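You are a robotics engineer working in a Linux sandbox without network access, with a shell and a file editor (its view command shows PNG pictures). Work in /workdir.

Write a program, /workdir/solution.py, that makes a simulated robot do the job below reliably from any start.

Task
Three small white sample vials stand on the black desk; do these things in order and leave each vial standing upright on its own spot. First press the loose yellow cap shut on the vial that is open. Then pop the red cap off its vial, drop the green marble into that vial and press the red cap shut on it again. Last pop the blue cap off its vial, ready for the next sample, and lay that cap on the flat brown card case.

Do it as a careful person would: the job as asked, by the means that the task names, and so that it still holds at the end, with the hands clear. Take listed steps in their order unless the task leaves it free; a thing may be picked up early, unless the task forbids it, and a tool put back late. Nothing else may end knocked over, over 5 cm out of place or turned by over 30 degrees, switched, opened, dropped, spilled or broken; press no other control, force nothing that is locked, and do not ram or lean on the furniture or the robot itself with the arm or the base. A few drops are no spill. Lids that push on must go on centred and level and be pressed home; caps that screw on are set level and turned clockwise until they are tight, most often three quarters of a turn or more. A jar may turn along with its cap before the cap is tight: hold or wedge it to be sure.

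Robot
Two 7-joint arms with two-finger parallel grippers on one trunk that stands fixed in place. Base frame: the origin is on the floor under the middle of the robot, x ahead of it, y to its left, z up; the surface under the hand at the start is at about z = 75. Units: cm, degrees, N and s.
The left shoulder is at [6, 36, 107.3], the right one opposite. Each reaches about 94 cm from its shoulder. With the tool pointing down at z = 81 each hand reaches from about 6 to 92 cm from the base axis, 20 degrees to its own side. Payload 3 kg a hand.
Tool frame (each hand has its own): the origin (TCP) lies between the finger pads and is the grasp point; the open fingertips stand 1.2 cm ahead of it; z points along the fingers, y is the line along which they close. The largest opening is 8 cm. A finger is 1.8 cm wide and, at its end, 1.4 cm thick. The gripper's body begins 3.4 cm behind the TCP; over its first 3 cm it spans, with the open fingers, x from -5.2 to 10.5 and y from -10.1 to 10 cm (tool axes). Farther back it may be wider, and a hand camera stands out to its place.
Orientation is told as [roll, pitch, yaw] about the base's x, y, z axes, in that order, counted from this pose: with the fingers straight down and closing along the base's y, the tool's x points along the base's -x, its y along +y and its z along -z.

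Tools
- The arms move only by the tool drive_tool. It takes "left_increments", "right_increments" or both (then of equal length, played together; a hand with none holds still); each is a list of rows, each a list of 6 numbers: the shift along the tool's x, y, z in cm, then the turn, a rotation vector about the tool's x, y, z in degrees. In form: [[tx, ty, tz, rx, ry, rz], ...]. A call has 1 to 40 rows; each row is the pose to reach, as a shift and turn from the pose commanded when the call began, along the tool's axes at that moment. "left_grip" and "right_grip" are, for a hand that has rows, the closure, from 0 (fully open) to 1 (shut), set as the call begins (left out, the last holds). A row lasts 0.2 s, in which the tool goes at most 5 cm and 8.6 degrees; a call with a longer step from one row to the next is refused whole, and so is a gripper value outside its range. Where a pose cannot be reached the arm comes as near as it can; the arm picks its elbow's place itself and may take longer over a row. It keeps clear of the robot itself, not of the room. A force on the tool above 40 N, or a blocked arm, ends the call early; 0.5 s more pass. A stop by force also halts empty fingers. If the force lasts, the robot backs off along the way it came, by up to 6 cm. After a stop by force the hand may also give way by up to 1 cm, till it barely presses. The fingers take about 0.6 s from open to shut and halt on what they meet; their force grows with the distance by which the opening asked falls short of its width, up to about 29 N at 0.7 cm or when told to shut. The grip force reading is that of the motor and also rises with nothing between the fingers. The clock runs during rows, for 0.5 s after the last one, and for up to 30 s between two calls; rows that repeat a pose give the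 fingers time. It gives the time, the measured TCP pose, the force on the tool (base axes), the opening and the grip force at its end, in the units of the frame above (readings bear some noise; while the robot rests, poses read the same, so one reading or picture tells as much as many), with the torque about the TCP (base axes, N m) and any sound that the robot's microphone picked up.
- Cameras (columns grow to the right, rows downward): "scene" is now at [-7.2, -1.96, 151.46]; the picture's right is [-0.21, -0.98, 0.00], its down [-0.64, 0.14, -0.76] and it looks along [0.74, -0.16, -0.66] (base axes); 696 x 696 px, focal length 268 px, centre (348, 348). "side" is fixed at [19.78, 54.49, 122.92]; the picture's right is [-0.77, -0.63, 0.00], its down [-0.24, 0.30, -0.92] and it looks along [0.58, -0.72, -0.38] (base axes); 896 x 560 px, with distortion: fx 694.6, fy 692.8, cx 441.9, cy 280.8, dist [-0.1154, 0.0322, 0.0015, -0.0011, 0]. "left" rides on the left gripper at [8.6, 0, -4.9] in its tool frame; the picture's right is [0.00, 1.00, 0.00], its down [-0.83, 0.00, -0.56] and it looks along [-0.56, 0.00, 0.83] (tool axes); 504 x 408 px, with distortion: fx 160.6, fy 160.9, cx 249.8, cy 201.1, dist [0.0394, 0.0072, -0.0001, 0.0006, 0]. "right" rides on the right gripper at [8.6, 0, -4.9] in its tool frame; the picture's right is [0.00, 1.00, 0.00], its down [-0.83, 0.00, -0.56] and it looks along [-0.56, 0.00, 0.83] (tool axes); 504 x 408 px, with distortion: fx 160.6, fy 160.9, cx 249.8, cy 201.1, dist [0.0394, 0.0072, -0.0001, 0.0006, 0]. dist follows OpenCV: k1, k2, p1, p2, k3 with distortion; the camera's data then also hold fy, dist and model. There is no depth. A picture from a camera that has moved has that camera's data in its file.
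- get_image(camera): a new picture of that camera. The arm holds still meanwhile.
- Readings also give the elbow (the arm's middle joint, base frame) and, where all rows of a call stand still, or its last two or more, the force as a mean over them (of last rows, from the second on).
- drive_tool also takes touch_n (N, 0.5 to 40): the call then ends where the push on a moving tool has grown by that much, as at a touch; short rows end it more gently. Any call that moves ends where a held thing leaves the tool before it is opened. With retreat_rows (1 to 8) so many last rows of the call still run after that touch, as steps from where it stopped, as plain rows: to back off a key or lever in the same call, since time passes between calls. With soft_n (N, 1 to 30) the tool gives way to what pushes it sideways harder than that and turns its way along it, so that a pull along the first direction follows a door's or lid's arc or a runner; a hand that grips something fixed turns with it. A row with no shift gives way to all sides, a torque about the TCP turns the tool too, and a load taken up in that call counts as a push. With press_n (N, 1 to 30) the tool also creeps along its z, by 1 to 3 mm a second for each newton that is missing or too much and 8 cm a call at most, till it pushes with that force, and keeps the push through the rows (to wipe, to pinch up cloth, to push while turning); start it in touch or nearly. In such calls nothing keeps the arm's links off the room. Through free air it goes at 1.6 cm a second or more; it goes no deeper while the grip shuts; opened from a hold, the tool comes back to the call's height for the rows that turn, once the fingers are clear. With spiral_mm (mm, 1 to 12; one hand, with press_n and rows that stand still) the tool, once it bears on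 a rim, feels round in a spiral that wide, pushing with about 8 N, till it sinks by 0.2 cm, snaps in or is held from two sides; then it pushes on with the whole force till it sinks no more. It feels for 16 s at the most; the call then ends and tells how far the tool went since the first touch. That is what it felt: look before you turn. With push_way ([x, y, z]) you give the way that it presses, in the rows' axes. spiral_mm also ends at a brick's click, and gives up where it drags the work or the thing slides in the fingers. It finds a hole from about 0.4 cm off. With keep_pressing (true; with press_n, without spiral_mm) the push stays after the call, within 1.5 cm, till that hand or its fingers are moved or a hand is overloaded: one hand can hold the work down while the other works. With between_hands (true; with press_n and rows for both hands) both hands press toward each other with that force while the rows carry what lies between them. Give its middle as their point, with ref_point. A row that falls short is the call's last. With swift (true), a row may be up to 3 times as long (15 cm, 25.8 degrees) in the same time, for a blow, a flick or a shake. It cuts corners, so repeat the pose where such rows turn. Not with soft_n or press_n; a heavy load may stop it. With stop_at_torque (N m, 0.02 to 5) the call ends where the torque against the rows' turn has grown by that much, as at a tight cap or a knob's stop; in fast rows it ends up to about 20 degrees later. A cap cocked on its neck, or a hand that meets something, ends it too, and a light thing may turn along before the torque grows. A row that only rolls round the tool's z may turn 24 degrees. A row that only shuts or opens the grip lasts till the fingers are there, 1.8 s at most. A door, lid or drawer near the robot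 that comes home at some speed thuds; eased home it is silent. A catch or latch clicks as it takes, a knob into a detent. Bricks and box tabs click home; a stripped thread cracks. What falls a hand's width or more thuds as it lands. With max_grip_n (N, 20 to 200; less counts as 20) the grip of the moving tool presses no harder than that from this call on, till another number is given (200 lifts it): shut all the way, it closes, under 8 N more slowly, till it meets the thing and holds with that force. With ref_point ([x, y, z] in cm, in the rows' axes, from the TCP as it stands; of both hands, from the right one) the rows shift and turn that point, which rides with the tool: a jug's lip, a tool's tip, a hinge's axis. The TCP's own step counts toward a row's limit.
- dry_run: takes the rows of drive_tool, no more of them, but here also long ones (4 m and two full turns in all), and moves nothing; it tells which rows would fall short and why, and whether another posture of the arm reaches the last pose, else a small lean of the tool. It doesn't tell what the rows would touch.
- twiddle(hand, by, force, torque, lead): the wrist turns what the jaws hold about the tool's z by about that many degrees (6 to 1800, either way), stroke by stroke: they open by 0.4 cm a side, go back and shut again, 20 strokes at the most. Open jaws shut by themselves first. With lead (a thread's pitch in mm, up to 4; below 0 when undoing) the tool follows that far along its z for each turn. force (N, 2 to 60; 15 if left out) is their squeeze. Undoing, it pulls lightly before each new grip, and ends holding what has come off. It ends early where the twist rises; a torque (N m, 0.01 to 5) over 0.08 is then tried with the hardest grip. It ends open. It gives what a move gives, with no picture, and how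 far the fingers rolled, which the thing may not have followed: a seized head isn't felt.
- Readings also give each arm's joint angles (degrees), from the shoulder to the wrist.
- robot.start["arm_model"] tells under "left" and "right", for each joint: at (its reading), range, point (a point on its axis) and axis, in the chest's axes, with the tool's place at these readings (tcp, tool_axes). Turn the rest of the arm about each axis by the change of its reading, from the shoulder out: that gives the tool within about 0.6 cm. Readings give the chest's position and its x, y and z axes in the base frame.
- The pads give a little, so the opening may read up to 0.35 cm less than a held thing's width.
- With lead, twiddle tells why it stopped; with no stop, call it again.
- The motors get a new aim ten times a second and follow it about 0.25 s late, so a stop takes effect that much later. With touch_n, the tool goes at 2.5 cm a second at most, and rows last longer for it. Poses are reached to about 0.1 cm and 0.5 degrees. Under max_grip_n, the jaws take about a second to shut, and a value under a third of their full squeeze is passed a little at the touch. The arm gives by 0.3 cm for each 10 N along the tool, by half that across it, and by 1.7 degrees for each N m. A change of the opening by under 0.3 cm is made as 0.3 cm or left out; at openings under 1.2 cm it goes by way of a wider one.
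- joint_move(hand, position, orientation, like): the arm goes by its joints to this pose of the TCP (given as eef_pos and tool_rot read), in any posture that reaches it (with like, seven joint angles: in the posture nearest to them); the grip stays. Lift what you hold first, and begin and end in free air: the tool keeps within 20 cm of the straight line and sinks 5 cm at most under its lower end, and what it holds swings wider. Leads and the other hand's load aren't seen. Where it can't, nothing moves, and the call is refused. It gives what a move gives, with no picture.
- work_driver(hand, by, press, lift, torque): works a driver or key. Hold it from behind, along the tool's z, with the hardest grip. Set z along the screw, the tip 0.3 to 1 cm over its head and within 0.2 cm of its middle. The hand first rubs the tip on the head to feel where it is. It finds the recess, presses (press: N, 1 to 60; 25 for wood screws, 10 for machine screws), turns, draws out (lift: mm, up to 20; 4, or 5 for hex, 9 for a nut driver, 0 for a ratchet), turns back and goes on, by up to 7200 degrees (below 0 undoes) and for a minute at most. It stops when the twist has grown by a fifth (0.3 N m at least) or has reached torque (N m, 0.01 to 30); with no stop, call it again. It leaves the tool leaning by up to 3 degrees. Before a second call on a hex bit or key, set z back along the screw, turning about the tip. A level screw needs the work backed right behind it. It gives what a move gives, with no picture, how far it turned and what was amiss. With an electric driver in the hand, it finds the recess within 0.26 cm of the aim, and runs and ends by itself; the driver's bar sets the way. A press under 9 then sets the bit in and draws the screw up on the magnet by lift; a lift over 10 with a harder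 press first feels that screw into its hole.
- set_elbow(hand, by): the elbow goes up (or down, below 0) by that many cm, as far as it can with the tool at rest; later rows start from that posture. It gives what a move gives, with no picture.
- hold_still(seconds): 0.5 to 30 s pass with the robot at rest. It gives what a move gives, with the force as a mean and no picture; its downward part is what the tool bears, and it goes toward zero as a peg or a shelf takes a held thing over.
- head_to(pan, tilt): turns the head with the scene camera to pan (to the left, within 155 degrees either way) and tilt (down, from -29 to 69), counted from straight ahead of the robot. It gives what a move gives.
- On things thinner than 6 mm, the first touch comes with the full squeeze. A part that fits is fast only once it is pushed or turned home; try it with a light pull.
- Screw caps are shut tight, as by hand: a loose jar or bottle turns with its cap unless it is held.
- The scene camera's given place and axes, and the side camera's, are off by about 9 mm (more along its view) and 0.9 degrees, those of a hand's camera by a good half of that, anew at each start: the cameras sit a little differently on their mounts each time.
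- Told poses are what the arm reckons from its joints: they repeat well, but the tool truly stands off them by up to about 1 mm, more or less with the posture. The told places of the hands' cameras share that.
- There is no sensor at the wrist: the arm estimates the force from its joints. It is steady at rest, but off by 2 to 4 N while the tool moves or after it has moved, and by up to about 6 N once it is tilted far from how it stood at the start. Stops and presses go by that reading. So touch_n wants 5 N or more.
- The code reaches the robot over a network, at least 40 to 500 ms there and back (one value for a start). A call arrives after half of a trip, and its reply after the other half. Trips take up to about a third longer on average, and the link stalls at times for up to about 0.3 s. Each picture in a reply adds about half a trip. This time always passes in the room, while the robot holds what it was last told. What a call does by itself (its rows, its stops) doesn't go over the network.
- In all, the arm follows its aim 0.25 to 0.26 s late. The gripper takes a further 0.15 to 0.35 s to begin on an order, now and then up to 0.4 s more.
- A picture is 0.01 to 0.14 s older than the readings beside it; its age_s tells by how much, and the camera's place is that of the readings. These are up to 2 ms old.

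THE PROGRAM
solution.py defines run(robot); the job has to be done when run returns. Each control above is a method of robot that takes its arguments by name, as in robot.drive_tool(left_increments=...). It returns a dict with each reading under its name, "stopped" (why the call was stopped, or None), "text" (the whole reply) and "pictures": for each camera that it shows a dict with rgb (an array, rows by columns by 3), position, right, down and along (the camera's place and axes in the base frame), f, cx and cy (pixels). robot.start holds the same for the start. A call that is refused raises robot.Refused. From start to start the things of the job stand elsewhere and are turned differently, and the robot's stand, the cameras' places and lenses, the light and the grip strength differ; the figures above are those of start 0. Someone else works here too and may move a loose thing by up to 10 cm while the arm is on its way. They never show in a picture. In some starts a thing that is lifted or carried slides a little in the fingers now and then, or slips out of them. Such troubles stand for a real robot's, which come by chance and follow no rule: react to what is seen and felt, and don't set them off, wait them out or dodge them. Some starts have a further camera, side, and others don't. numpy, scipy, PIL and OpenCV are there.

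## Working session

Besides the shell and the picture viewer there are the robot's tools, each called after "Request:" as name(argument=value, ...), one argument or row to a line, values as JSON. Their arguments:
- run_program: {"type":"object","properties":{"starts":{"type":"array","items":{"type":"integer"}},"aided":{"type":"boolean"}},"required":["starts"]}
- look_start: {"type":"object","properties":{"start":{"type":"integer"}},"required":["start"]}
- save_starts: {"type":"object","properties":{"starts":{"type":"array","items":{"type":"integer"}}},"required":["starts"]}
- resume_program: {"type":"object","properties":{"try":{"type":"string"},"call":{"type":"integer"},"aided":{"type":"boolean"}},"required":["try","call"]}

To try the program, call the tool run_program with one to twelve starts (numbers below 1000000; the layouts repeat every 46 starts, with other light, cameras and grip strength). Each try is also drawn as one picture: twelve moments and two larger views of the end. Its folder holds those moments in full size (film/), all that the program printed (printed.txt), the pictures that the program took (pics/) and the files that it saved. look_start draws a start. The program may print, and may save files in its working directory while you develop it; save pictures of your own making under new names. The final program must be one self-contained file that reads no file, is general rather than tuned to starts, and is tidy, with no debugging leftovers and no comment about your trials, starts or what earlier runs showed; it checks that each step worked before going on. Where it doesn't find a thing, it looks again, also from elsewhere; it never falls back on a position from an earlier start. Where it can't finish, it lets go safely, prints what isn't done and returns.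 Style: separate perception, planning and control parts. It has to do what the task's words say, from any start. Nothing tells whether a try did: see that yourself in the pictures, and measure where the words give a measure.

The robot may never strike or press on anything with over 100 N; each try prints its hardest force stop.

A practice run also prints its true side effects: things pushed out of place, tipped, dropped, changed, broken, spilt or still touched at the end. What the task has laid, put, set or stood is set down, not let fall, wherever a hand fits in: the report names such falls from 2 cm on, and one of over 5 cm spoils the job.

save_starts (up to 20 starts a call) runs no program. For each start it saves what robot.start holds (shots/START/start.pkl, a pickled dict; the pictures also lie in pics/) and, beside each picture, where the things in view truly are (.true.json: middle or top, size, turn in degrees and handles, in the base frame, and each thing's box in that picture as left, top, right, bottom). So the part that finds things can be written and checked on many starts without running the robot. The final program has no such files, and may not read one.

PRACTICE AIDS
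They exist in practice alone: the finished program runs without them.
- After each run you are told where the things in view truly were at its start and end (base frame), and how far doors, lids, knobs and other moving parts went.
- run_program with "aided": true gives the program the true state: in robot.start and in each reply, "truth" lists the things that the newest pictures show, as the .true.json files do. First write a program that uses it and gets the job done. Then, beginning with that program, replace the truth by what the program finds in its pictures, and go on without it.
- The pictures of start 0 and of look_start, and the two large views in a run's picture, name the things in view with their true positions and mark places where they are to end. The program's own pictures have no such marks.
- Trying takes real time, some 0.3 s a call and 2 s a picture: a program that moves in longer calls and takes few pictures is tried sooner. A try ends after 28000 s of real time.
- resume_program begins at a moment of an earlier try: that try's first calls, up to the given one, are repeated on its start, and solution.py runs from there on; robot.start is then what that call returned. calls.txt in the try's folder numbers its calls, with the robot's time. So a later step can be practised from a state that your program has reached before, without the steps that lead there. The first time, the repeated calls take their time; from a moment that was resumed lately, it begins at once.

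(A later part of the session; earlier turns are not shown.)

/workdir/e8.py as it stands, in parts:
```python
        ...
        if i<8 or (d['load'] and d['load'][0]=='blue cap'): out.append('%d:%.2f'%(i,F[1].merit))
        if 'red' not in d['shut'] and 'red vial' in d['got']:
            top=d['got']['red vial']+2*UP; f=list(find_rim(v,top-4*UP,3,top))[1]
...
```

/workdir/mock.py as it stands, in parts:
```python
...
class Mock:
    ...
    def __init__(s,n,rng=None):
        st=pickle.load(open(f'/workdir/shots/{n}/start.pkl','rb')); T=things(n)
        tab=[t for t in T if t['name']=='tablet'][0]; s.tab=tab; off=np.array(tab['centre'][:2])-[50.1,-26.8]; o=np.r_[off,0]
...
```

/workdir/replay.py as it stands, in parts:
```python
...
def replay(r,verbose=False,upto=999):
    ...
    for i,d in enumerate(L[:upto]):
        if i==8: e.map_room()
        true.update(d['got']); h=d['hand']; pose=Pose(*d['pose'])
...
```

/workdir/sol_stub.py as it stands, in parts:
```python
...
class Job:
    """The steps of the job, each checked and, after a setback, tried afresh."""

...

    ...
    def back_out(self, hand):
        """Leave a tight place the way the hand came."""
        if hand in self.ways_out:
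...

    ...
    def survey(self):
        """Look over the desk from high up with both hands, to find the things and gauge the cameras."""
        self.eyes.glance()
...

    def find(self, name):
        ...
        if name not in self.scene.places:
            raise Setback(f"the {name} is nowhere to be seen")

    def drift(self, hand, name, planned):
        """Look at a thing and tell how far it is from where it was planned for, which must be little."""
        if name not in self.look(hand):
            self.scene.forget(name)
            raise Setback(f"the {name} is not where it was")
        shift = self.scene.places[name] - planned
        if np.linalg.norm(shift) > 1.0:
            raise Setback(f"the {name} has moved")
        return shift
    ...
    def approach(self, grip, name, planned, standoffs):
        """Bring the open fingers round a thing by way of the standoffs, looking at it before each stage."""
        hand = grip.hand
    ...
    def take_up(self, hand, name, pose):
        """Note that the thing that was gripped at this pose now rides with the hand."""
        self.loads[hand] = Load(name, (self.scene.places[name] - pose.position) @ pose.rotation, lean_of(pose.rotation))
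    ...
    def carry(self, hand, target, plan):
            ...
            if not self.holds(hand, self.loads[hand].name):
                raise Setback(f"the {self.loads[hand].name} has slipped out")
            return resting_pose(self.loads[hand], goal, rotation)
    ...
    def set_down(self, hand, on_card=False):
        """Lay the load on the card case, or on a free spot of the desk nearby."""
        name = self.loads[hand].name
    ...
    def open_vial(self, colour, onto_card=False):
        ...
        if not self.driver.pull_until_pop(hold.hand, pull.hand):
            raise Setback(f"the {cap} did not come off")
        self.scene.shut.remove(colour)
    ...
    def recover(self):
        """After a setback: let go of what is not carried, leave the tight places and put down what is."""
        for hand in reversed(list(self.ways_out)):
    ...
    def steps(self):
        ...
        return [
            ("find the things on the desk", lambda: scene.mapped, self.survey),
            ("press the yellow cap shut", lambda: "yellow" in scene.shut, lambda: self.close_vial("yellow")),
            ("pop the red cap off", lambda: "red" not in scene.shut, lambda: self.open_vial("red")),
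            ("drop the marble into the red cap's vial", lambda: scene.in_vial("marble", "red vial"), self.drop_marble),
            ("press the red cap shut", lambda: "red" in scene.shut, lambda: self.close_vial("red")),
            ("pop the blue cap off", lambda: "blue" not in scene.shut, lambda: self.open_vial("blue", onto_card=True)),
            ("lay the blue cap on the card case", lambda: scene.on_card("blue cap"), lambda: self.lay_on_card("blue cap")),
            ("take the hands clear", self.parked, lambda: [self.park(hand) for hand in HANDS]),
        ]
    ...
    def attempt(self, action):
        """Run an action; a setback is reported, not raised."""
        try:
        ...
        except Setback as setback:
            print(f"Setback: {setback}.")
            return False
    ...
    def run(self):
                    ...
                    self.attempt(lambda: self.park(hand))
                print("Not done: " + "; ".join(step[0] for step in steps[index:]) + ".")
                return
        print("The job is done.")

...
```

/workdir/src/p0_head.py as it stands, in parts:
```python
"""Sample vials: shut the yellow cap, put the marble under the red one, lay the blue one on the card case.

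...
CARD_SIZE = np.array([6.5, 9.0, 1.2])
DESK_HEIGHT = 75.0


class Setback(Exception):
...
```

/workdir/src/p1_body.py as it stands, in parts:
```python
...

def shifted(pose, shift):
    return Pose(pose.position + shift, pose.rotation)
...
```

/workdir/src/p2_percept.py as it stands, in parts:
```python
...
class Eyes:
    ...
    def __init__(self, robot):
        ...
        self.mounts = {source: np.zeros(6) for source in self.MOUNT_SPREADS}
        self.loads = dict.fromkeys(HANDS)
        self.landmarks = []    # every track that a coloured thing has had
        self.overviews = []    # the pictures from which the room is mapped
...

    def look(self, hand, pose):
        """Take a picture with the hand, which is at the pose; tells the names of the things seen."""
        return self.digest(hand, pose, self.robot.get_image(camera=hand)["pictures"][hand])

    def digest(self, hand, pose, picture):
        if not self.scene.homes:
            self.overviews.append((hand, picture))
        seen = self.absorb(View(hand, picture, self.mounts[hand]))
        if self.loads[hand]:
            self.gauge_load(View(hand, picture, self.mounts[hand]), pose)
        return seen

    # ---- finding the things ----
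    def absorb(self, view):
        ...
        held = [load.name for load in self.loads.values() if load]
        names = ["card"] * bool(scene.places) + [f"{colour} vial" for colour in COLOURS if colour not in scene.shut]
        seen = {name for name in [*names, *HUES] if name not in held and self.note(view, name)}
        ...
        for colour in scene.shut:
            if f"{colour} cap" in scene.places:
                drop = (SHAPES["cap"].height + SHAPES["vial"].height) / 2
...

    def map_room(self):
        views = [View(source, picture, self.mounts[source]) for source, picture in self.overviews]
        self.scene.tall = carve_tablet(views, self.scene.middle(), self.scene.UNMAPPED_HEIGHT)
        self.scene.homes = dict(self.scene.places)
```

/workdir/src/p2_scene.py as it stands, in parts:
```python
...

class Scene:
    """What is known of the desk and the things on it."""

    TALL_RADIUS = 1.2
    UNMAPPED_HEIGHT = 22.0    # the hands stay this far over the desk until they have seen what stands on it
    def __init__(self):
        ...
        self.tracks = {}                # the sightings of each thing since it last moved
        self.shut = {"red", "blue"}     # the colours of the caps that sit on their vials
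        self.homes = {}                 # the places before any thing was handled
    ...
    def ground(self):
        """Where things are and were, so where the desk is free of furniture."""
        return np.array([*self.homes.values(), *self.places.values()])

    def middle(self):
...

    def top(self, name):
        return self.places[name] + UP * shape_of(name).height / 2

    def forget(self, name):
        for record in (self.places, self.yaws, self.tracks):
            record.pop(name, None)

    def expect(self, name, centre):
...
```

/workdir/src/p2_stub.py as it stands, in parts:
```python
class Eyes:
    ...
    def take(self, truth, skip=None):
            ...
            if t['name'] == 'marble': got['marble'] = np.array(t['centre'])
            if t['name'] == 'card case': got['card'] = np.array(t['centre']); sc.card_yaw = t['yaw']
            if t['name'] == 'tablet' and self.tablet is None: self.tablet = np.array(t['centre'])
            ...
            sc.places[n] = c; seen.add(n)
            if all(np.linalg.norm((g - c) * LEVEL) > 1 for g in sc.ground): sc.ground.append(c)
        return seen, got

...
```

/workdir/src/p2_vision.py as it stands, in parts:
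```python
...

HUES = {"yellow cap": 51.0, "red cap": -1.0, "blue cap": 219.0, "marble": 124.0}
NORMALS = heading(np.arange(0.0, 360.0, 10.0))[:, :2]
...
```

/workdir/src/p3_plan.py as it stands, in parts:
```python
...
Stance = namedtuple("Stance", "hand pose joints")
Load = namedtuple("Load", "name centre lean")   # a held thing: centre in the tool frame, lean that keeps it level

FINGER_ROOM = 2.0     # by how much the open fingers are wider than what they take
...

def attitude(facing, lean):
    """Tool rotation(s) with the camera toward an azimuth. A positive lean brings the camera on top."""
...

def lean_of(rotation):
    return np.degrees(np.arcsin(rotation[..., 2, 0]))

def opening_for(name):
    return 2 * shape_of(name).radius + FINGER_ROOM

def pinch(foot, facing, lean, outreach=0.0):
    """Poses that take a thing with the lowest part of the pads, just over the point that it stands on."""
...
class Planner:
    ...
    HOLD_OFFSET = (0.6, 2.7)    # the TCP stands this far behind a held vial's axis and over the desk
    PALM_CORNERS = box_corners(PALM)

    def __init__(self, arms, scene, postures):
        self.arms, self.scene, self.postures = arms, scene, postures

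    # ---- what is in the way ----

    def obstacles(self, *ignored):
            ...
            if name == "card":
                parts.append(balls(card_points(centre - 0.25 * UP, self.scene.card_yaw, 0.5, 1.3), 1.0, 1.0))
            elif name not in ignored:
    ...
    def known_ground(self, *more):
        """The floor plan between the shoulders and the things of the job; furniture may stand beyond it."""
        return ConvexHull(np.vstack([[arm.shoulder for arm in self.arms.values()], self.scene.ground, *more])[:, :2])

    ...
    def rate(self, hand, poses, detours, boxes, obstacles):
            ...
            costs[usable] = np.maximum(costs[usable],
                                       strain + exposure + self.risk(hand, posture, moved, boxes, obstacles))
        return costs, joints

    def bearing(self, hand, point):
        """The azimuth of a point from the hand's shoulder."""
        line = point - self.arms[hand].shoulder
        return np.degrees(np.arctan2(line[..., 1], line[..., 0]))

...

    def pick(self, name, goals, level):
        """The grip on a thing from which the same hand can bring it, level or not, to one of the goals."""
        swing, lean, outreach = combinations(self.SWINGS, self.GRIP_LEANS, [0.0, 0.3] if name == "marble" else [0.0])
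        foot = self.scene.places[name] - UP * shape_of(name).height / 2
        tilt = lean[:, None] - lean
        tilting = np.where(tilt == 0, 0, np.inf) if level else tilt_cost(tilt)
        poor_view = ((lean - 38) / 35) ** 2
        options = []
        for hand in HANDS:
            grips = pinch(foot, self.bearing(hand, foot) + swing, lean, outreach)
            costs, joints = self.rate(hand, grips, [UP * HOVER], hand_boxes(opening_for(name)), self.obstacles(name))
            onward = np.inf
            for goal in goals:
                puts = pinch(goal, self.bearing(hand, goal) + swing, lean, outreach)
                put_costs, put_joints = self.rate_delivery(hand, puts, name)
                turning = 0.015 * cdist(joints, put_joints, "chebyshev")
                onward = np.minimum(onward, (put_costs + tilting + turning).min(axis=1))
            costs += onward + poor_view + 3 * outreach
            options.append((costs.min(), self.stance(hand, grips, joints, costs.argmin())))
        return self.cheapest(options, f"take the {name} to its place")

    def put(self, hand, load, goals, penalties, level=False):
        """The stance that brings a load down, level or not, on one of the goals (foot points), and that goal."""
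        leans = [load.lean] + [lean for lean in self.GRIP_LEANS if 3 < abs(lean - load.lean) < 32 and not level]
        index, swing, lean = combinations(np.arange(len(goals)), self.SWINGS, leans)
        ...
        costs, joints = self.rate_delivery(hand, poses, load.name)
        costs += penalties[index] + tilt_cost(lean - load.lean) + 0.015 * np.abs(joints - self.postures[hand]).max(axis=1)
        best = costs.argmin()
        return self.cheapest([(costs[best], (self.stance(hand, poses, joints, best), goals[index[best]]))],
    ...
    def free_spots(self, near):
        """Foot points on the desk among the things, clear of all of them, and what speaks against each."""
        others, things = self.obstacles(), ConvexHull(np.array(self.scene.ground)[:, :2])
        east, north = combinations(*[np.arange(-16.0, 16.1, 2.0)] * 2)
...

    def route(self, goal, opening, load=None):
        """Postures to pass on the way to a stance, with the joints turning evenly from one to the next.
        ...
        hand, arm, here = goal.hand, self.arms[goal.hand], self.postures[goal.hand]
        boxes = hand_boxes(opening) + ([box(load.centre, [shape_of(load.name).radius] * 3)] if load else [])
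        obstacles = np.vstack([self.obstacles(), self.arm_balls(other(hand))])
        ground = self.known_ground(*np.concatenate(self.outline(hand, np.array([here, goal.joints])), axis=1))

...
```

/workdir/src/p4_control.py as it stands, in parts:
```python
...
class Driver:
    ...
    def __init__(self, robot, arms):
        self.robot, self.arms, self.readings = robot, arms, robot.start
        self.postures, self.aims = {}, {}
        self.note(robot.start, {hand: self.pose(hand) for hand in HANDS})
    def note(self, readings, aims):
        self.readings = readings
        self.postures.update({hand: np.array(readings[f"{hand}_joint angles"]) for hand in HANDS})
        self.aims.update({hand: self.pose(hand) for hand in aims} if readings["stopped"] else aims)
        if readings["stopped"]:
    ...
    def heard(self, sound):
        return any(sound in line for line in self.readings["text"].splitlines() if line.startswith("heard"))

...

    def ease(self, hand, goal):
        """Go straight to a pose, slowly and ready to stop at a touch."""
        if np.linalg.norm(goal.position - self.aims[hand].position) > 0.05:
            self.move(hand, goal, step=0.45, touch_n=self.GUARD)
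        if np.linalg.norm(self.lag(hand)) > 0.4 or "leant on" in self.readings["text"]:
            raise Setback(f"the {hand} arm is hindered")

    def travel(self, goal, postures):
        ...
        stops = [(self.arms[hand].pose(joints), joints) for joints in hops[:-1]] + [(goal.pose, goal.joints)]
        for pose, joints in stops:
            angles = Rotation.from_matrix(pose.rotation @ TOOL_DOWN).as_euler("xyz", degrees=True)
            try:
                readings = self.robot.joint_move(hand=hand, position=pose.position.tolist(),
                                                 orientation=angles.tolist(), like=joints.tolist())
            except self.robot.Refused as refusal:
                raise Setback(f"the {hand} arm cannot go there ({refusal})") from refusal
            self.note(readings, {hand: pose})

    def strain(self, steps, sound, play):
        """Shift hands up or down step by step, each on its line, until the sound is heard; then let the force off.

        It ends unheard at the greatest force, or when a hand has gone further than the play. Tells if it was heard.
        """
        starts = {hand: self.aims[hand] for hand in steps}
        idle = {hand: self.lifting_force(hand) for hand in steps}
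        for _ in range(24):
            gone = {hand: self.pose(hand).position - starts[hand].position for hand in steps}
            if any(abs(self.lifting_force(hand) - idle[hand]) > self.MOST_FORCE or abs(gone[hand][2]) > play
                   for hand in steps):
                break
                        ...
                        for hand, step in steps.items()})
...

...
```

```bash
cd /workdir && python - <<'E'
import re
def sub(f,a,b,n=1):
    s=open(f).read(); assert a in s,(f,a); open(f,'w').write(s.replace(a,b) if n==0 else s.replace(a,b,n))
P='src/p3_plan.py'; B='src/p1_body.py'; S='src/p2_scene.py'; E='src/p2_percept.py'; C='src/p4_control.py'
s=open(P).read(); i=s.index('def attitude('); j=s.index('def opening_for'); blk=s[i:j]; open(P,'w').write('\n\n'+s[:i]+s[j:])
blk=blk.replace('def lean_of','def azimuth_of(vector):\n    return np.degrees(np.arctan2(vector[..., 1], vector[..., 0]))\n\n\ndef lean_of')
sub(B,'def shifted(',blk+'def shifted(')
sub(P,'Load = namedtuple("Load", "name centre lean")   # a held thing: centre in the tool frame, lean that keeps it level\n','')
sub(S,'class Scene:','Load = namedtuple("Load", "name centre lean")   # a held thing: centre in the tool frame, lean that makes it level\n\n\nclass Scene:')
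sub(S,'''        self.shut = {''','''        self.last_places = {}           # where each thing was when it was lost from view
        self.loads = dict.fromkeys(HANDS)
        self.shut = {''')
sub(S,'TALL_RADIUS = 1.2','TALL_RADIUS = 1.0')
sub(S,'''        return np.array([*self.homes.values(), *self.places.values()])
''','''        return np.array([*self.homes.values(), *self.places.values()] or [[WORKING_REACH, 0.0, self.desk]])
''')
sub('src/p0_head.py','DESK_HEIGHT = 75.0\n','DESK_HEIGHT = 75.0\nWORKING_REACH = 65.0    # how far ahead of the robot the search for the things begins\n')
sub(S,'''    def forget(self, name):
''','''    def forget(self, name):
        if name in self.places:
            self.last_places[name] = self.places[name]
''')
sub(E,'        self.loads = dict.fromkeys(HANDS)\n','')
sub(E,'self.loads','self.scene.loads',0)
# planner
sub(P,'''        self.arms, self.scene, self.postures = arms, scene, postures
''','''        self.arms, self.scene, self.postures = arms, scene, postures
        self.shunned = []    # tool poses at which something went wrong
''')
sub(P,'''card_points(centre - 0.25 * UP, self.scene.card_yaw, 0.5, 1.3)''','''card_points(centre - 0.4 * UP, self.scene.yaws[name], 0.6, 1.0)''')
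sub(P,'self.scene.card_yaw','self.scene.yaws["card"]')
sub(P,'''        """The floor plan between the shoulders and the things of the job; furniture may stand beyond it."""
        return ConvexHull(np.vstack([[arm.shoulder for arm in self.arms.values()], self.scene.ground, *more])[:, :2])''','''        """The floor plan between the shoulders and the things that were seen; furniture may stand beyond it."""
        shoulders = [arm.shoulder for arm in self.arms.values()]
        return ConvexHull(np.vstack([shoulders, self.scene.ground(), self.scene.tall, *more])[:, :2])''')
sub(P,'''                                       strain + exposure + self.risk(hand, posture, moved, boxes, obstacles))
''','''                                       strain + exposure + self.risk(hand, posture, moved, boxes, obstacles))
        for pose in self.shunned:
            near = np.linalg.norm((poses.position - pose.position) * LEVEL, axis=1) < BACK_OFF + 1
            costs += 3 * (near & (np.sum(poses.rotation * pose.rotation, axis=(1, 2)) > 2.85))
''')
sub(P,'''        line = point - self.arms[hand].shoulder
        return np.degrees(np.arctan2(line[..., 1], line[..., 0]))''','''        return azimuth_of(point - self.arms[hand].shoulder)''')
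s=open(P).read(); i=s.index('    def pick('); j=s.index('    def put(')
open(P,'w').write(s[:i]+'''    def pick(self, name, goals, level):
        """The grip on a thing from which the same hand can bring it, level or not, to one of the goals."""
        foot, axis = self.scene.places[name] - UP * self.scene.rise(name), self.scene.yaws.get(name)
        outreaches = [0.0, 0.3] if name == "marble" else [0.0]
        put_swing, put_lean, put_outreach = combinations(self.SWINGS, self.GRIP_LEANS, outreaches)
        options = []
        for hand in HANDS:
            facings = self.bearing(hand, foot) + self.SWINGS if axis is None else [axis, axis + 180]
            facing, lean, outreach = combinations(facings, self.GRIP_LEANS, outreaches)
            grips = pinch(foot, facing, lean, outreach)
            costs, joints = self.rate(hand, grips, [UP * HOVER], hand_boxes(opening_for(name)), self.obstacles(name))
            tilt = level_lean(lean, axis)[:, None] - put_lean
            tilting = np.where(tilt == 0, 0, np.inf) if level else tilt_cost(tilt)
            onward = np.inf
            for goal in goals:
                puts = pinch(goal, self.bearing(hand, goal) + put_swing, put_lean, put_outreach)
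                put_costs, put_joints = self.rate_delivery(hand, puts, name)
                turning = self.TURNING_COST * cdist(joints, put_joints, "chebyshev")
                onward = np.minimum(onward, (put_costs + tilting + turning).min(axis=1))
            costs += onward + ((lean - 38) / 35) ** 2 + 3 * outreach
            options.append((costs.min(), self.stance(hand, grips, joints, costs.argmin())))
        return self.cheapest(options, f"take the {name} to its place")

'''+s[j:])
sub(P,'''def pinch(''','''def level_lean(lean, axis):
    """The lean at which a thing lies level that was gripped at this lean, lying flat or (with an axis) on its edge."""
    return lean if axis is None else lean - 90 * np.sign(lean - 10)


def pinch(''')
sub(P,'''        costs += penalties[index] + tilt_cost(lean - load.lean) + 0.015 * np.abs(joints - self.postures[hand]).max(axis=1)
''','''        turning = self.TURNING_COST * np.abs(joints - self.postures[hand]).max(axis=1)
        costs += penalties[index] + tilt_cost(lean - load.lean) + turning
''')
sub(P,'''    PALM_CORNERS =''','''    CRUISE_HEIGHTS = (2.5, 4.5, 6.5, 8.0, 10.0, 13.0)
    TURNING_COST = 0.025        # for each degree that a joint turns while the hand carries something
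    PALM_CORNERS =''')
sub(P,'ConvexHull(np.array(self.scene.ground)[:, :2])','ConvexHull(self.scene.ground()[:, :2])')
sub(P,'''    def route(self, goal, opening, load=None):''','''    def surroundings(self, hand, opening):
        """The shape of a hand with its load, and all that it must keep off on its way."""
        load = self.scene.loads[hand]
        boxes = hand_boxes(opening) + ([box(load.centre, [0.8 * shape_of(load.name).radius] * 3)] if load else [])
        return boxes, np.vstack([self.obstacles(), self.arm_balls(other(hand))])

    def ferry(self, start, goal, opening):
        """Closely spaced stances that carry the load straight to a stance, as low as is safe; None if there are none."""
        hand, arm, load = goal.hand, self.arms[goal.hand], self.scene.loads[goal.hand]
        here, poses, seen_from_above = self.postures[hand], (start, goal.pose), np.linspace(0, 1, 30)
        first, last = (pose.position + pose.rotation @ load.centre for pose in poses)
        leans = [lean_of(pose.rotation) for pose in poses]
        swept = arm.forward(here + np.outer(seen_from_above, goal.joints - here))[0].rotation
        swept[[0, -1]] = start.rotation, goal.pose.rotation
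        facings = np.unwrap(azimuth_of(ahead_of(swept)), period=360)[[0, -1]]
        crossing = max(np.linalg.norm((last - first) * LEVEL) / 0.8, np.ptp(facings) / 2.5, np.ptp(leans) / 2.5, 1)
        boxes, obstacles = self.surroundings(hand, opening)
        options = []
        for height in self.CRUISE_HEIGHTS:
            cruise = self.scene.desk + height + shape_of(load.name).height / 2
            knots = np.cumsum([0, abs(cruise - first[2]) + 0.01, crossing, abs(cruise - last[2]) + 0.01])
            steps = np.linspace(0, knots[-1], int(knots[-1]) + 2)[1:]
            part = np.interp(steps, knots, [0, 0, 1, 1])
            centres = first + np.outer(part, last - first)
            centres[:, 2] = np.interp(steps, knots, [first[2], cruise, cruise, last[2]])
            rotations = attitude(np.interp(part, [0, 1], facings), np.interp(part, [0, 1], leans))
            path = Pose(centres - rotations @ load.centre, rotations)
            joints, miss = arm.refine(path, here + np.outer(part, goal.joints - here), 16)
            smooth = miss.max() < 0.1 and np.abs(np.diff(np.vstack([here, joints]), axis=0)).max() < 12
            cost = np.sum(self.risk(hand, joints, path, boxes, obstacles) + 0.1 * (centres[:, 2] - self.scene.desk))
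            if smooth and np.isfinite(cost):
                options.append((cost, [self.stance(hand, path, joints, index) for index in range(len(steps))]))
        return self.cheapest(options, "carry it") if options else None

    def route(self, goal, opening):''')
sub(P,'''        boxes = hand_boxes(opening) + ([box(load.centre, [shape_of(load.name).radius] * 3)] if load else [])
        obstacles = np.vstack([self.obstacles(), self.arm_balls(other(hand))])
''','''        boxes, obstacles = self.surroundings(hand, opening)
''')
sub(P,'here, poses, seen_from_above = self.postures[hand], (start, goal.pose), np.linspace(0, 1, 30)','here, poses = self.postures[hand], (start, goal.pose)')
sub(P,'here + np.outer(seen_from_above, goal.joints - here)','np.linspace(here, goal.joints, 30)')
sub(S,'''    def top(self, name):''','''    def rise(self, name):
        """The height of a thing's centre over what it rests on."""
        return shape_of(name).radius if name in self.yaws else shape_of(name).height / 2

    def top(self, name):''')
# control
sub(C,'self.postures, self.aims = {}, {}','self.postures, self.aims, self.sounds = {}, {}, []')
sub(C,'''        self.readings = readings
''','''        self.readings = readings
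        self.sounds += [line for line in readings["text"].splitlines() if line.startswith("heard")]
''')
sub(C,'''        return any(sound in line for line in self.readings["text"].splitlines() if line.startswith("heard"))''','''        return any(sound in line for line in self.sounds)''')
s=open(C).read(); i=s.index('        for pose, joints in stops:'); j=s.index('    def strain(')
open(C,'w').write('\n\n'+s[:i]+'''        for pose, joints in stops:
            self.hop(Stance(hand, pose, joints))

    def hop(self, stance):
        angles = Rotation.from_matrix(stance.pose.rotation @ TOOL_DOWN).as_euler("xyz", degrees=True)
        try:
            readings = self.robot.joint_move(hand=stance.hand, position=stance.pose.position.tolist(),
                                             orientation=angles.tolist(), like=stance.joints.tolist())
        except self.robot.Refused as refusal:
            raise Setback(f"the {stance.hand} arm cannot go there ({refusal})") from refusal
        self.note(readings, {stance.hand: stance.pose})

    def glide(self, stances):
        """Go slowly through closely spaced stances, putting the elbow right whenever it has wandered."""
        hand = stances[0].hand
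        for indices in np.array_split(np.arange(len(stances)), len(stances) // 16 + 1):
            self.drive({hand: [stances[index].pose for index in indices]})
            if np.abs(self.postures[hand] - stances[indices[-1]].joints).max() > 8:
                self.hop(stances[indices[-1]])

'''+s[j:])
sub(C,'''            if any(abs(self.lifting_force(hand) - idle[hand]) > self.MOST_FORCE or abs(gone[hand][2]) > play
                   for hand in steps):
                break''','''            if self.heard(sound) or any(abs(self.lifting_force(hand) - idle[hand]) > self.MOST_FORCE
                                        or abs(gone[hand][2]) > play for hand in steps):
                break''')
sub(C,'''            if self.heard(sound):
                break
        heard = self.heard(sound)
''','')
sub(C,'        return heard\n','        return self.heard(sound)\n')
E
cat > src/p5_task.py <<'E'


# ======================================================================================
# The job
# ======================================================================================

Step = namedtuple("Step", "words needs done action")


class Job:
    """The steps of the job, each checked and, after a setback, tried afresh."""

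    ATTEMPTS = 6
    SURVEY = [(110, 0, 33), (180, -15, 33), (260, 0, 33), (0, 30, 37)]    # swing, lean and height of the views
    TALL_LOOKS = [(0, 15, 42), (90, 15, 42)]
    CLOSE_LOOKS = [(0, 30, 19), (180, 15, 19)]

    def __init__(self, robot):
        self.arms = {hand: Arm(robot.start, hand) for hand in HANDS}
        self.driver = Driver(robot, self.arms)
        self.eyes = Eyes(robot)
        self.scene, self.loads = self.eyes.scene, self.eyes.scene.loads
        self.planner = Planner(self.arms, self.scene, self.driver.postures)
        self.ways_out = {}     # for each hand in a tight place, in the order they went in, the poses to leave by
        self.inspected = False

    # ---- getting about ----

    def go(self, stance):
        hand = stance.hand
        stances = self.loads[hand] and self.planner.ferry(self.driver.aims[hand], stance, self.driver.width(hand))
        if stances:
            self.driver.glide(stances)
        else:
            self.driver.travel(stance, self.planner.route(stance, self.driver.width(hand)))

    def parked(self, hand):
        return np.linalg.norm(self.planner.parking(hand).pose.position - self.driver.aims[hand].position) < 2

    def park(self, hand):
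        if not self.parked(hand):
            self.go(self.planner.parking(hand))

    def back_out(self, hand):
        """Leave a tight place the way the hand came."""
        if hand in self.ways_out:
            self.driver.move(hand, *reversed(self.ways_out.pop(hand)))

    # ---- looking ----

    def look(self, hand):
        """Update the scene from the hand's camera; tells what was seen."""
        return self.eyes.look(hand, self.driver.aims[hand])

    def look_from(self, hand, target, view):
        """Look at a point of the desk from a view, if the hand can get there."""
        try:
            stance = self.planner.viewpoint(hand, np.append(target[:2], self.scene.desk), *view)
        except Setback:
            return
        self.park(other(hand))
        self.go(stance)
        self.look(hand)

    def survey(self):
        """Look over the desk from high up with both hands, to find the things and gauge the cameras."""
        self.eyes.glance()
        for hand, view in itertools.product(HANDS, self.SURVEY):
            self.look_from(hand, self.scene.middle(), view)
        self.eyes.map_tall_things()
        for view in self.TALL_LOOKS * bool(len(self.scene.tall)):
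            target = self.scene.tall.mean(axis=0)
            self.look_from(min(HANDS, key=lambda hand: np.linalg.norm(self.arms[hand].shoulder - target)), target, view)
        self.eyes.map_tall_things()
        self.scene.homes = dict(self.scene.places)

    def find(self, name):
        """Make sure of a thing's place, looking from close by and then from all round if it has gone."""
        hands, middle = sorted(HANDS, key=self.parked), self.scene.middle()
        nearby = itertools.product(hands, [self.scene.last_places.get(name, middle)], self.CLOSE_LOOKS)
        for hand, target, view in [*nearby, *itertools.product(hands[::-1], [middle], self.SURVEY)]:
            if name not in self.scene.places:
                self.look_from(hand, target, view)
        if name not in self.scene.places:
            raise Setback(f"the {name} is nowhere to be seen")

    def drift(self, hand, name, planned):
        """Look at a thing and tell how far it is from where it was planned for, which must be little."""
        if name not in self.look(hand):
            self.scene.forget(name)
            raise Setback(f"the {name} is not where it was")
        shift = self.scene.places[name] - planned
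        if np.linalg.norm(shift) > 0.8:
            raise Setback(f"the {name} has moved")
        return shift

    # ---- handling ----

    def approach(self, grip, name, standoffs):
        """Bring the open fingers round a thing by way of the standoffs, looking at it before each stage."""
        hand, planned = grip.hand, self.scene.places[name]
        self.driver.grip(hand, opening_for(name))
        self.go(self.planner.nearby(grip, standoffs[0]))
        for standoff in standoffs[1:] + [0.0, 0.0]:
            self.ways_out.setdefault(hand, []).append(self.driver.aims[hand])
            self.driver.ease(hand, shifted(grip.pose, self.drift(hand, name, planned) + standoff))

    def holds(self, hand, name):
        return abs(self.driver.width(hand) + 0.15 - 2 * shape_of(name).radius) < 0.2

    def clasp(self, hand, name):
        self.driver.grip(hand, 0.0)
        if not self.holds(hand, name):
            raise Setback(f"the fingers have no good hold of the {name}")

    def take_up(self, hand, name, pose):
        """Note that the thing that was gripped at this pose now rides with the hand."""
        centre = (self.scene.places[name] - pose.position) @ pose.rotation
        self.loads[hand] = Load(name, centre * [1, 0, 1], level_lean(lean_of(pose.rotation), self.scene.yaws.get(name)))
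        self.scene.forget(name)
        self.ways_out[hand] = [shifted(pose, LIFT * UP)]

    def load_place(self, hand):
        return self.driver.aims[hand].position + self.driver.aims[hand].rotation @ self.loads[hand].centre

    def let_go(self, hand):
        """Open the fingers and leave; tells what the hand's camera sees then."""
        name = self.loads[hand].name
        self.scene.last_places[name] = self.load_place(hand)
        self.driver.grip(hand, opening_for(name))
        self.loads[hand] = None
        self.back_out(hand)
        return self.look(hand)

    def pick(self, name, goals, level=False):
        """Lift a thing with the hand that suits it and the goals; tells which hand."""
        grip, axis = self.planner.pick(name, goals, level), self.scene.yaws.get(name)
        self.park(other(grip.hand))
        self.approach(grip, name, [HOVER * UP, 2.0 * UP])
        if not same_axis(axis, self.scene.yaws.get(name)):
            raise Setback(f"the {name} does not lie as it seemed to")
        self.clasp(grip.hand, name)
        self.take_up(grip.hand, name, self.driver.aims[grip.hand])
        self.back_out(grip.hand)
        return grip.hand

    def carry(self, hand, target, plan, gap):
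        """Bring the load down to a gap over the goal that plan chooses on the target thing, or till it touches."""
        planned = self.scene.places.get(target)
        stance, goal = plan()
        rotation = stance.pose.rotation
        above, peek = delivery_detours(rotation)
        self.go(self.planner.nearby(stance, peek))
        if target:
            goal = goal + self.drift(hand, target, planned)
        down = resting_pose(self.loads[hand], goal, rotation)
        self.ways_out[hand] = [shifted(down, peek), shifted(down, above)]
        self.driver.move(hand, shifted(down, above), step=0.8)
        self.driver.sounds.clear()
        self.driver.ease(hand, shifted(down, 0.8 * UP))
        self.look(hand)
        self.driver.ease(hand, shifted(resting_pose(self.loads[hand], goal, rotation), gap * UP), may_touch=True)
        if not self.holds(hand, self.loads[hand].name):
            raise Setback(f"the {self.loads[hand].name} has slipped")

    def carry_to_vial(self, name, vial, gap):
        """Pick up a thing and hold it at a gap over the mouth of a vial; tells with which hand."""
        level = name != "marble"
        hand = self.pick(name, [self.scene.top(vial)], level)
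        self.carry(hand, vial, lambda: self.planner.put(
            hand, self.loads[hand], self.scene.top(vial)[None], np.zeros(1), level), gap)
        return hand

    def set_down(self, hand, on_card=False):
        """Lay the load on the card case, or on a free spot of the desk nearby."""
        spots = self.planner.card_spots() if on_card else self.planner.free_spots(self.driver.aims[hand].position)
        self.carry(hand, "card" if on_card else None, lambda: self.planner.put(hand, self.loads[hand], *spots), 0.05)
        self.let_go(hand)

    def lay_flat(self, name):
        """Lay a cap down that stands on its edge."""
        self.set_down(self.pick(name, self.planner.free_spots(self.scene.places[name])[0][:3]))

    # ---- the steps ----

    def close_vial(self, colour):
        cap = f"{colour} cap"
        if cap in self.scene.yaws:
            return self.lay_flat(cap)
        hand = self.carry_to_vial(cap, f"{colour} vial", 0.2)
        if not self.driver.press_until_snap(hand):
            raise Setback(f"the {cap} did not snap shut")
        self.scene.seat_cap(colour)
        self.let_go(hand)

    def open_vial(self, colour, onto_card=False):
        vial, cap = f"{colour} vial", f"{colour} cap"
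        hold, pull = self.planner.pop(colour)
        retreat = -BACK_OFF * ahead_of(hold.pose.rotation)
        self.park(hold.hand)
        self.approach(pull, cap, [HOVER * UP, 2.0 * UP])
        self.approach(hold, cap, [retreat + HOVER * UP, retreat])
        self.clasp(hold.hand, vial)
        self.clasp(pull.hand, cap)
        gripped = self.driver.aims[pull.hand]
        if not self.driver.pull_until_pop(hold.hand, pull.hand):
            raise Setback(f"the {cap} did not come off")
        self.scene.shut.remove(colour)
        self.take_up(pull.hand, cap, gripped)
        self.driver.grip(hold.hand, opening_for(vial))
        self.back_out(hold.hand)
        self.park(hold.hand)
        self.back_out(pull.hand)
        self.set_down(pull.hand, onto_card and self.reaches_card(pull.hand))

    def reaches_card(self, hand):
        try:
            return "card" in self.scene.places and self.planner.put(hand, self.loads[hand], *self.planner.card_spots())
        except Setback:
            return False

    def drop_marble(self):
        self.let_go(self.carry_to_vial("marble", "red vial", 0.1))

    def lay_on_card(self, name):
        if name in self.scene.yaws:
            return self.lay_flat(name)
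        spots, penalties = self.planner.card_spots()
        nearest = [min(spots, key=lambda spot: np.linalg.norm(spot - arm.shoulder)) for arm in self.arms.values()]
        self.set_down(self.pick(name, [spots[penalties.argmin()]] + nearest), on_card=True)

    def inspect(self):
        """Find the vials afresh, each by its cap or its mouth, which show where they should only if it is upright."""
        tops = [f"{colour} cap" if colour in self.scene.shut else f"{colour} vial" for colour in COLOURS]
        for name in tops:
            self.scene.forget(name)
        for name in tops:
            self.find(name)
        self.inspected = True

    def steps(self):
        scene = self.scene
        return [
            Step("find the things on the desk", [], lambda: bool(scene.homes), self.survey),
            Step("press the yellow cap shut", ["yellow cap", "yellow vial"],
                 lambda: "yellow" in scene.shut, lambda: self.close_vial("yellow")),
            Step("pop the red cap off", ["marble", "red cap"],
                 lambda: "red" not in scene.shut, lambda: self.open_vial("red")),
            Step("drop the marble into the red cap's vial", ["red vial", "red cap", "marble"],
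                 lambda: scene.in_vial("marble", "red vial"), self.drop_marble),
            Step("press the red cap shut", ["red cap", "red vial"],
                 lambda: "red" in scene.shut, lambda: self.close_vial("red")),
            Step("pop the blue cap off", ["blue cap"],
                 lambda: "blue" not in scene.shut, lambda: self.open_vial("blue", onto_card=True)),
            Step("lay the blue cap on the card case", ["card", "blue cap"],
                 lambda: scene.on_card("blue cap"), lambda: self.lay_on_card("blue cap")),
            Step("see that the vials stand upright", [], lambda: self.inspected, self.inspect),
            Step("take the hands clear", [], lambda: all(map(self.parked, HANDS)), self.park_both),
        ]

    def park_both(self):
        for hand in HANDS:
            self.park(hand)

    # ---- setbacks ----

    def recover(self):
        """After a setback: let go of what is not carried, leave the tight places and put down what is."""
        for hand in reversed(list(self.ways_out)):
            self.free_fingers(hand)
            self.back_out(hand)
        for hand in HANDS:
            self.free_fingers(hand)
            if self.loads[hand]:
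                self.park(other(hand))
                self.set_down(hand)
            elif not self.parked(hand):
                self.look(hand)

    def free_fingers(self, hand):
        if self.loads[hand] and self.driver.width(hand) < 0.5:
            self.scene.last_places[self.loads[hand].name] = self.load_place(hand)
            self.loads[hand] = None
        if not self.loads[hand] and self.driver.width(hand) < 3.4:
            self.driver.grip(hand, opening_for("vial"))

    @staticmethod
    def attempt(action):
        """Run an action; a setback is reported, not raised."""
        try:
            action()
            return True
        except Setback as setback:
            print(f"Setback: {setback}.")
            return False

    def perform(self, step):
        for name in step.needs:
            self.find(name)
        if not step.done():
            step.action()

    def achieve(self, step):
        for _ in range(self.ATTEMPTS):
            if not step.done() and not self.attempt(lambda: self.perform(step)):
                self.planner.shunned += self.driver.aims.values()
                any(self.attempt(self.recover) for _ in range(3))
        return step.done()

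    def run(self):
        steps = self.steps()
        for index, step in enumerate(steps):
            if not self.achieve(step):
                self.attempt(self.park_both)
                print("Not done: " + "; ".join(left.words for left in steps[index:-1]) + ".")
                return
        print("The job is done.")


def run(robot):
    Job(robot).run()
E
python - <<'E'
def sub(f,a,b,n=1):
    s=open('/workdir/'+f).read(); assert a in s,(f,a); open('/workdir/'+f,'w').write(s.replace(a,b) if n==0 else s.replace(a,b,n))
P='src/p3_plan.py'; B='src/p1_body.py'; S='src/p2_scene.py'; E='src/p2_percept.py'; C='src/p4_control.py'
sub(C,'''    def ease(self, hand, goal):
        """Go straight to a pose, slowly and ready to stop at a touch."""
        if np.linalg.norm(goal.position - self.aims[hand].position) > 0.05:
            self.move(hand, goal, step=0.45, touch_n=self.GUARD)
        if np.linalg.norm(self.lag(hand)) > 0.4 or "leant on" in self.readings["text"]:
''','''    def ease(self, hand, goal, may_touch=False):
        """Go straight to a pose, slowly and ready to stop at a touch."""
        try:
            if np.linalg.norm(goal.position - self.aims[hand].position) > 0.05:
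                self.move(hand, goal, step=0.45, touch_n=self.GUARD)
        except Setback:
            if not may_touch:
                raise
        if np.linalg.norm(self.lag(hand)) > 0.4 + 0.4 * may_touch or "leant on" in self.readings["text"]:
''')
sub(C,'''        return self.strain({holder: -0.16''','''        self.sounds.clear()
        return self.strain({holder: -0.16''')
sub(P,'def pinch(','''def same_axis(first, second):
    """Whether two findings of a thing both have it flat, or both on its edge and turned alike."""
    return first is second or None not in (first, second) and abs((first - second + 90) % 180 - 90) < 15


def pinch(''')
sub(E,'def map_room(self):','def map_tall_things(self):')
sub(E,"        self.scene.homes = dict(self.scene.places)\n","")
sub(E,"range(0","range(0") if False else None
sub('replay.py',"if i==8: e.map_room()","if i==d.get('nsurvey',8): e.map_tall_things(); sc.homes=dict(sc.places)")
sub('replay.py',"e.loads","sc.loads",0)
s=open('/workdir/src/p2_stub.py').read()
s=s.replace("sc.card_yaw = t['yaw']","sc.yaws['card'] = t['yaw']").replace("            if all(np.linalg.norm((g - c) * LEVEL) > 1 for g in sc.ground): sc.ground.append(c)\n","")
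i=s.index('    def look(')
s=s[:i]+'''    def look(self, hand, pose):
        r = self.robot.get_image(camera=hand); load = self.scene.loads[hand]
        if load: self.lastp[load.name] = pose.position + pose.rotation @ load.centre
        seen, got = self.take(r['truth'], [l.name for l in self.scene.loads.values() if l])
        if load and load.name in got: self.scene.loads[hand] = load._replace(centre=(got[load.name] - pose.position) @ pose.rotation)
        return seen

    def map_tall_things(self):
        o = self.tablet - [50.1, -26.8, 85.1]; w = np.array([.515, .857, 0]); n = np.array([.857, -.515, 0]); t = np.radians(22)
        up = UP * np.cos(t) + n * np.sin(t); c = np.array([50.1, -26.8, 85.3]) + o - 0.5 * n
        self.scene.tall = np.array([c + a * w + b * up + k * n for a in np.linspace(-12.9, 12.9, 14) for b in np.linspace(-9.8, 9.8, 10) for k in (-.6, .6)])
'''
open('/workdir/src/p2_stub.py','w').write(s)
sub('t_far.py',"j.eyes.map_room()","j.eyes.map_tall_things(); j.scene.homes=dict(j.scene.places)")
E
cat > src/trace.py <<'E'


# DEV trace
import pickle as _pickle, inspect as _inspect, time as _time
class _Spy:
    def __init__(s, r):
        s.r = r; s.start = r.start; s.Refused = r.Refused; s.f = open('trace.txt', 'w'); s.n = 0; s.looks = 0; s.truth = None; s.true = {}; s.errs = {}
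        if 'pictures' in r.start and 'truth' in r.start and not hasattr(r, 'worst'): _pickle.dump(dict(r.start), open('start.pkl', 'wb'))
    def __getattr__(s, name):
        def call(**k):
            s.n += 1
            where = '/'.join(f.function for f in _inspect.stack()[1:11][::-1] if f.function not in ('<lambda>', 'attempt', 'achieve', 'run', 'drive', '<genexpr>', '<listcomp>', 'perform', 'hop', 'carry_to_vial'))
            try: r = getattr(s.r, name)(**k)
            except s.Refused as e: print(s.n, where, 'REFUSED', e, file=s.f, flush=True); raise
            if name == 'get_image':
                print(s.n, where, 'image', s.looks, k['camera'], file=s.f, flush=True); s.image = r; s.where = where; return r
            hs = [h for h in HANDS if h + '_increments' in k or k.get('hand') == h]
            if name == 'drive_tool' and len(hs) == 1: k['like'] = 0
            extra = [l for l in r['text'].split('\n') if l and not l.startswith(('t:', 'left_', 'right_', 'chest', 'head pan')) and 'joints allow' not in l]
            print(s.n, r['t'], where, *[(h[0], r[h + '_eef_pos'], r[h + '_ft_force'], r[h + '_width'], r[h + '_grip_force']) for h in hs],
                  *([np.round(np.array(r[hs[0] + '_joint angles']) - k['like']).astype(int)] if 'like' in k else []), *extra, file=s.f, flush=True)
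            for l in extra:
                if not l.startswith('heard: pop') and not l.startswith('heard: snap'): print('call', s.n, where, l[:130])
            s.last = r
            return r
        return call
def _named(spy, job, truth):
    from scipy.optimize import linear_sum_assignment
    got = {}; sc = job.scene; ref = {**sc.last_places, **sc.places, **{l.name: job.load_place(h) for h, l in sc.loads.items() if l}}
    for kind, word in (('vial', 'sample vial'), ('cap', 'sample vial lid')):
        L = [np.array(t['centre']) for t in truth if t['name'] == word]; N = [f'{c} {kind}' for c in COLOURS]
        if L:
            C = np.array([[np.linalg.norm(ref[n] - l) ** .5 if n in ref else 3 for n in N] for l in L])
            for i, j in zip(*linear_sum_assignment(C)): got[N[j]] = L[i]
    for t in truth:
        if t['name'] in ('marble', 'card case'): got[t['name'].split()[0]] = np.array(t['centre'])
    return got
def run(robot):
    t = _time.process_time(); spy = _Spy(robot); PLANS.clear(); job = Job(spy); look = job.look
    def spied(hand):
        sc = job.scene; load = sc.loads[hand]; before = dict(sc.places); mapped = bool(sc.homes)
        seen = look(hand); r = spy.image
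        if 'pictures' in r:
            got = _named(spy, job, r['truth']) if 'truth' in r else {}
            _pickle.dump(dict(hand=hand, pose=tuple(job.driver.aims[hand]), width=job.driver.width(hand), load=load and tuple(load), picture=r['pictures'][hand], truth=r.get('truth', []),
                              got=got, shut=set(sc.shut), mapped=mapped, where=spy.where, est=dict(sc.places), yaws=dict(sc.yaws), seen=seen, before=before), open(f'look{spy.looks:03d}.pkl', 'wb'))
            notes = [f'{n} moved to {sc.places[n].round(1)}' for n in seen if mapped and n in before and np.linalg.norm(before[n] - sc.places[n]) > 1]
            notes += [f'{n} off {(sc.places[n] - got[n]).round(1)}' for n in seen if mapped and n in got and np.linalg.norm(got[n] - sc.places[n]) > (1 if n == 'card' else .6)]
            notes += [f'{n} on edge {sc.yaws[n]}' for n in seen if n in sc.yaws and n != 'card']
            if load and np.linalg.norm(sc.loads[hand].centre - load.centre) > .25: notes.append(f'{load.name} slid {(sc.loads[hand].centre - load.centre).round(2)}')
            print('   ', *[f"{n} {sc.places[n].round(2)}" for n in sorted(seen)], *([f'load {sc.loads[hand].centre.round(2)}'] if load else []), file=spy.f, flush=True)
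            if notes: print('look', spy.looks, '; '.join(notes))
        spy.looks += 1
        return seen
    job.look = spied; job.run()
    print('; '.join(PLANS)); print('calls', spy.n, 'robot time', spy.last['t'], 'cpu %.0f' % (_time.process_time() - t))
def _describe(st):
    return f"{st.hand[0]}({azimuth_of(ahead_of(st.pose.rotation)):.0f},{lean_of(st.pose.rotation):.0f})"
PLANS = []
def _wrap(name):
    f = getattr(Planner, name)
    def g(self, *a, **k):
        r = f(self, *a, **k)
        if name == 'ferry': PLANS.append('h%.0f' % (np.median([s.pose.position[2] for s in r]) - 76.5) if r else 'NOFERRY')
        else: PLANS.append(name + ' ' + ' '.join(_describe(x) for x in ([r] if isinstance(r, Stance) else r) if isinstance(x, Stance)))
        return r
    setattr(Planner, name, g)
for _n in ('pick', 'put', 'pop', 'ferry'): _wrap(_n)
E
cat > build.sh <<'E'
#!/bin/bash
# build.sh [stub|dev|final] [out]
cd /workdir/src; out=../${2:-solution.py}
case $1 in
 stub) cat p0_head.py p1_body.py p2_scene.py p2_stub.py p3_plan.py p4_control.py p5_task.py trace.py > $out;;
 dev) cat p0_head.py p1_body.py p2_vision.py p2_scene.py p2_percept.py p3_plan.py p4_control.py p5_task.py trace.py > $out;;
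 final) cat p0_head.py p1_body.py p2_vision.py p2_scene.py p2_percept.py p3_plan.py p4_control.py p5_task.py > $out;;
esac
E
time ./mocks.sh 0 1 3 4 7 13
```

```text
1 --- 0 marble [89.2 16.4 75.8] card [86.1 -0.8 75.6]
1 pick r(-44,24); put r(-78,24); h7; pop l(-80,58) r(85,64); put r(94,40); h6; pick l(29,46); put l(45,46); h7; pick l(39,12); put l(45,12); h6; pop l(-45,58) r(120,64); put r(42,51); put r(42,51); h10
1 calls 235 robot time 321.5 cpu 20
1     {'tablet': (1.0, 'r', 'go', np.float64(314.6)), 'helmet': (1.8, 'l', 'open_vial', np.float64(150.1)), 'monitor': (2.7, 'r', 'open_vial/set_down/go', np.float64(290.0))} []
1 --- 3 marble [89.8  6.8 75.8] card [78.9  0.3 75.6]
1 pick r(-46,24); put r(-79,24); h7; pop l(-85,58) r(85,64); put r(132,40); h6; pick l(-16,46); put l(-6,33); h7; pick l(-132,0); put l(-126,0); h6; pop l(-45,58) r(120,64); put r(56,51); put r(56,51); h6
1 calls 246 robot time 341.6 cpu 20
1     {'tablet': (1.2, 'r', 'go', np.float64(333.8)), 'helmet': (1.1, 'l', 'open_vial', np.float64(132.7)), 'monitor': (2.8, 'r', 'open_vial/set_down/go', np.float64(314.4))} []
1 --- 7 marble [71.5 -3.3 75.8] card [87.5  9.1 75.6]
1 pick r(-44,24); put r(-78,24); h7; pop l(-90,58) r(75,64); put r(34,46); h6; pick l(95,0); put l(117,0); h4; pick l(42,40); put l(57,40); h7; pop l(-45,58) r(120,64); put r(23,46); put r(23,46); NOFERRY
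1 calls 244 robot time 328.8 cpu 20
1     {'tablet': (1.0, 'r', 'go', np.float64(321.5)), 'helmet': (0.8, 'l', 'open_vial', np.float64(131.5)), 'monitor': (2.9, 'r', 'open_vial/set_down/go', np.float64(290.0))} ['miss 4.7']
1 --- 1 marble [70.8  0.9 75.8] card [77.6 -4.3 75.6]
1 pick r(-46,24); put r(-79,24); h7; pop l(-90,58) r(75,64); put r(93,33); h6; pick r(-156,-12); put r(-141,-12); h6; pick l(106,12); put l(90,12); h6; pop l(-45,58) r(120,64); put r(27,46); put r(27,46); h10
1 calls 236 robot time 322.7 cpu 21
1     {'tablet': (1.2, 'r', 'go', np.float64(315.6)), 'helmet': (0.8, 'l', 'open_vial', np.float64(129.6)), 'monitor': (2.9, 'r', 'open_vial/set_down/go', np.float64(289.1))} []
1 --- 4 marble [81.   7.7 75.8] card [78.3 -5.9 75.6]
1 Setback: the right arm cannot go there (unreachable [0.6]).
5 Setback: the right arm cannot go there (unreachable [0.3]).
1 Not done: see that the vials stand upright.
1 pick r(-38,33); put r(-83,33); h7; pop l(-80,58) r(85,64); put r(-96,33); NOFERRY; pick l(-3,24); put l(4,24); h7; pick r(-96,33); put r(-25,33); h7; pop l(-45,58) r(120,64); put r(26,51); put r(26,51); h13
1 calls 255 robot time 337.2 cpu 25
1     {'tablet': (2.5, 'r', 'close_vial', np.float64(85.6)), 'helmet': (1.8, 'l', 'open_vial', np.float64(150.2)), 'monitor': (2.9, 'r', 'open_vial/set_down/go', np.float64(307.9))} []
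1 --- 13 marble [88.  -0.9 75.8] card [75.9 -2.8 75.6]
1 pick r(-46,24); put r(-79,24); h7; pop l(-85,58) r(85,64); put r(152,33); h6; pick r(17,40); put r(24,33); h7; pick r(164,33); put r(99,33); h5; pop l(-45,58) r(120,64); put r(28,46); put r(28,46); h10
1 calls 231 robot time 323.9 cpu 21
1     {'tablet': (-0.8, 'r', 'drop_marble', np.float64(181.8)), 'helmet': (1.1, 'l', 'open_vial', np.float64(125.0)), 'monitor': (2.3, 'r', 'open_vial/set_down/go', np.float64(156.8))} []
real	1m32.072s
user	2m6.076s
sys	0m1.735s
```

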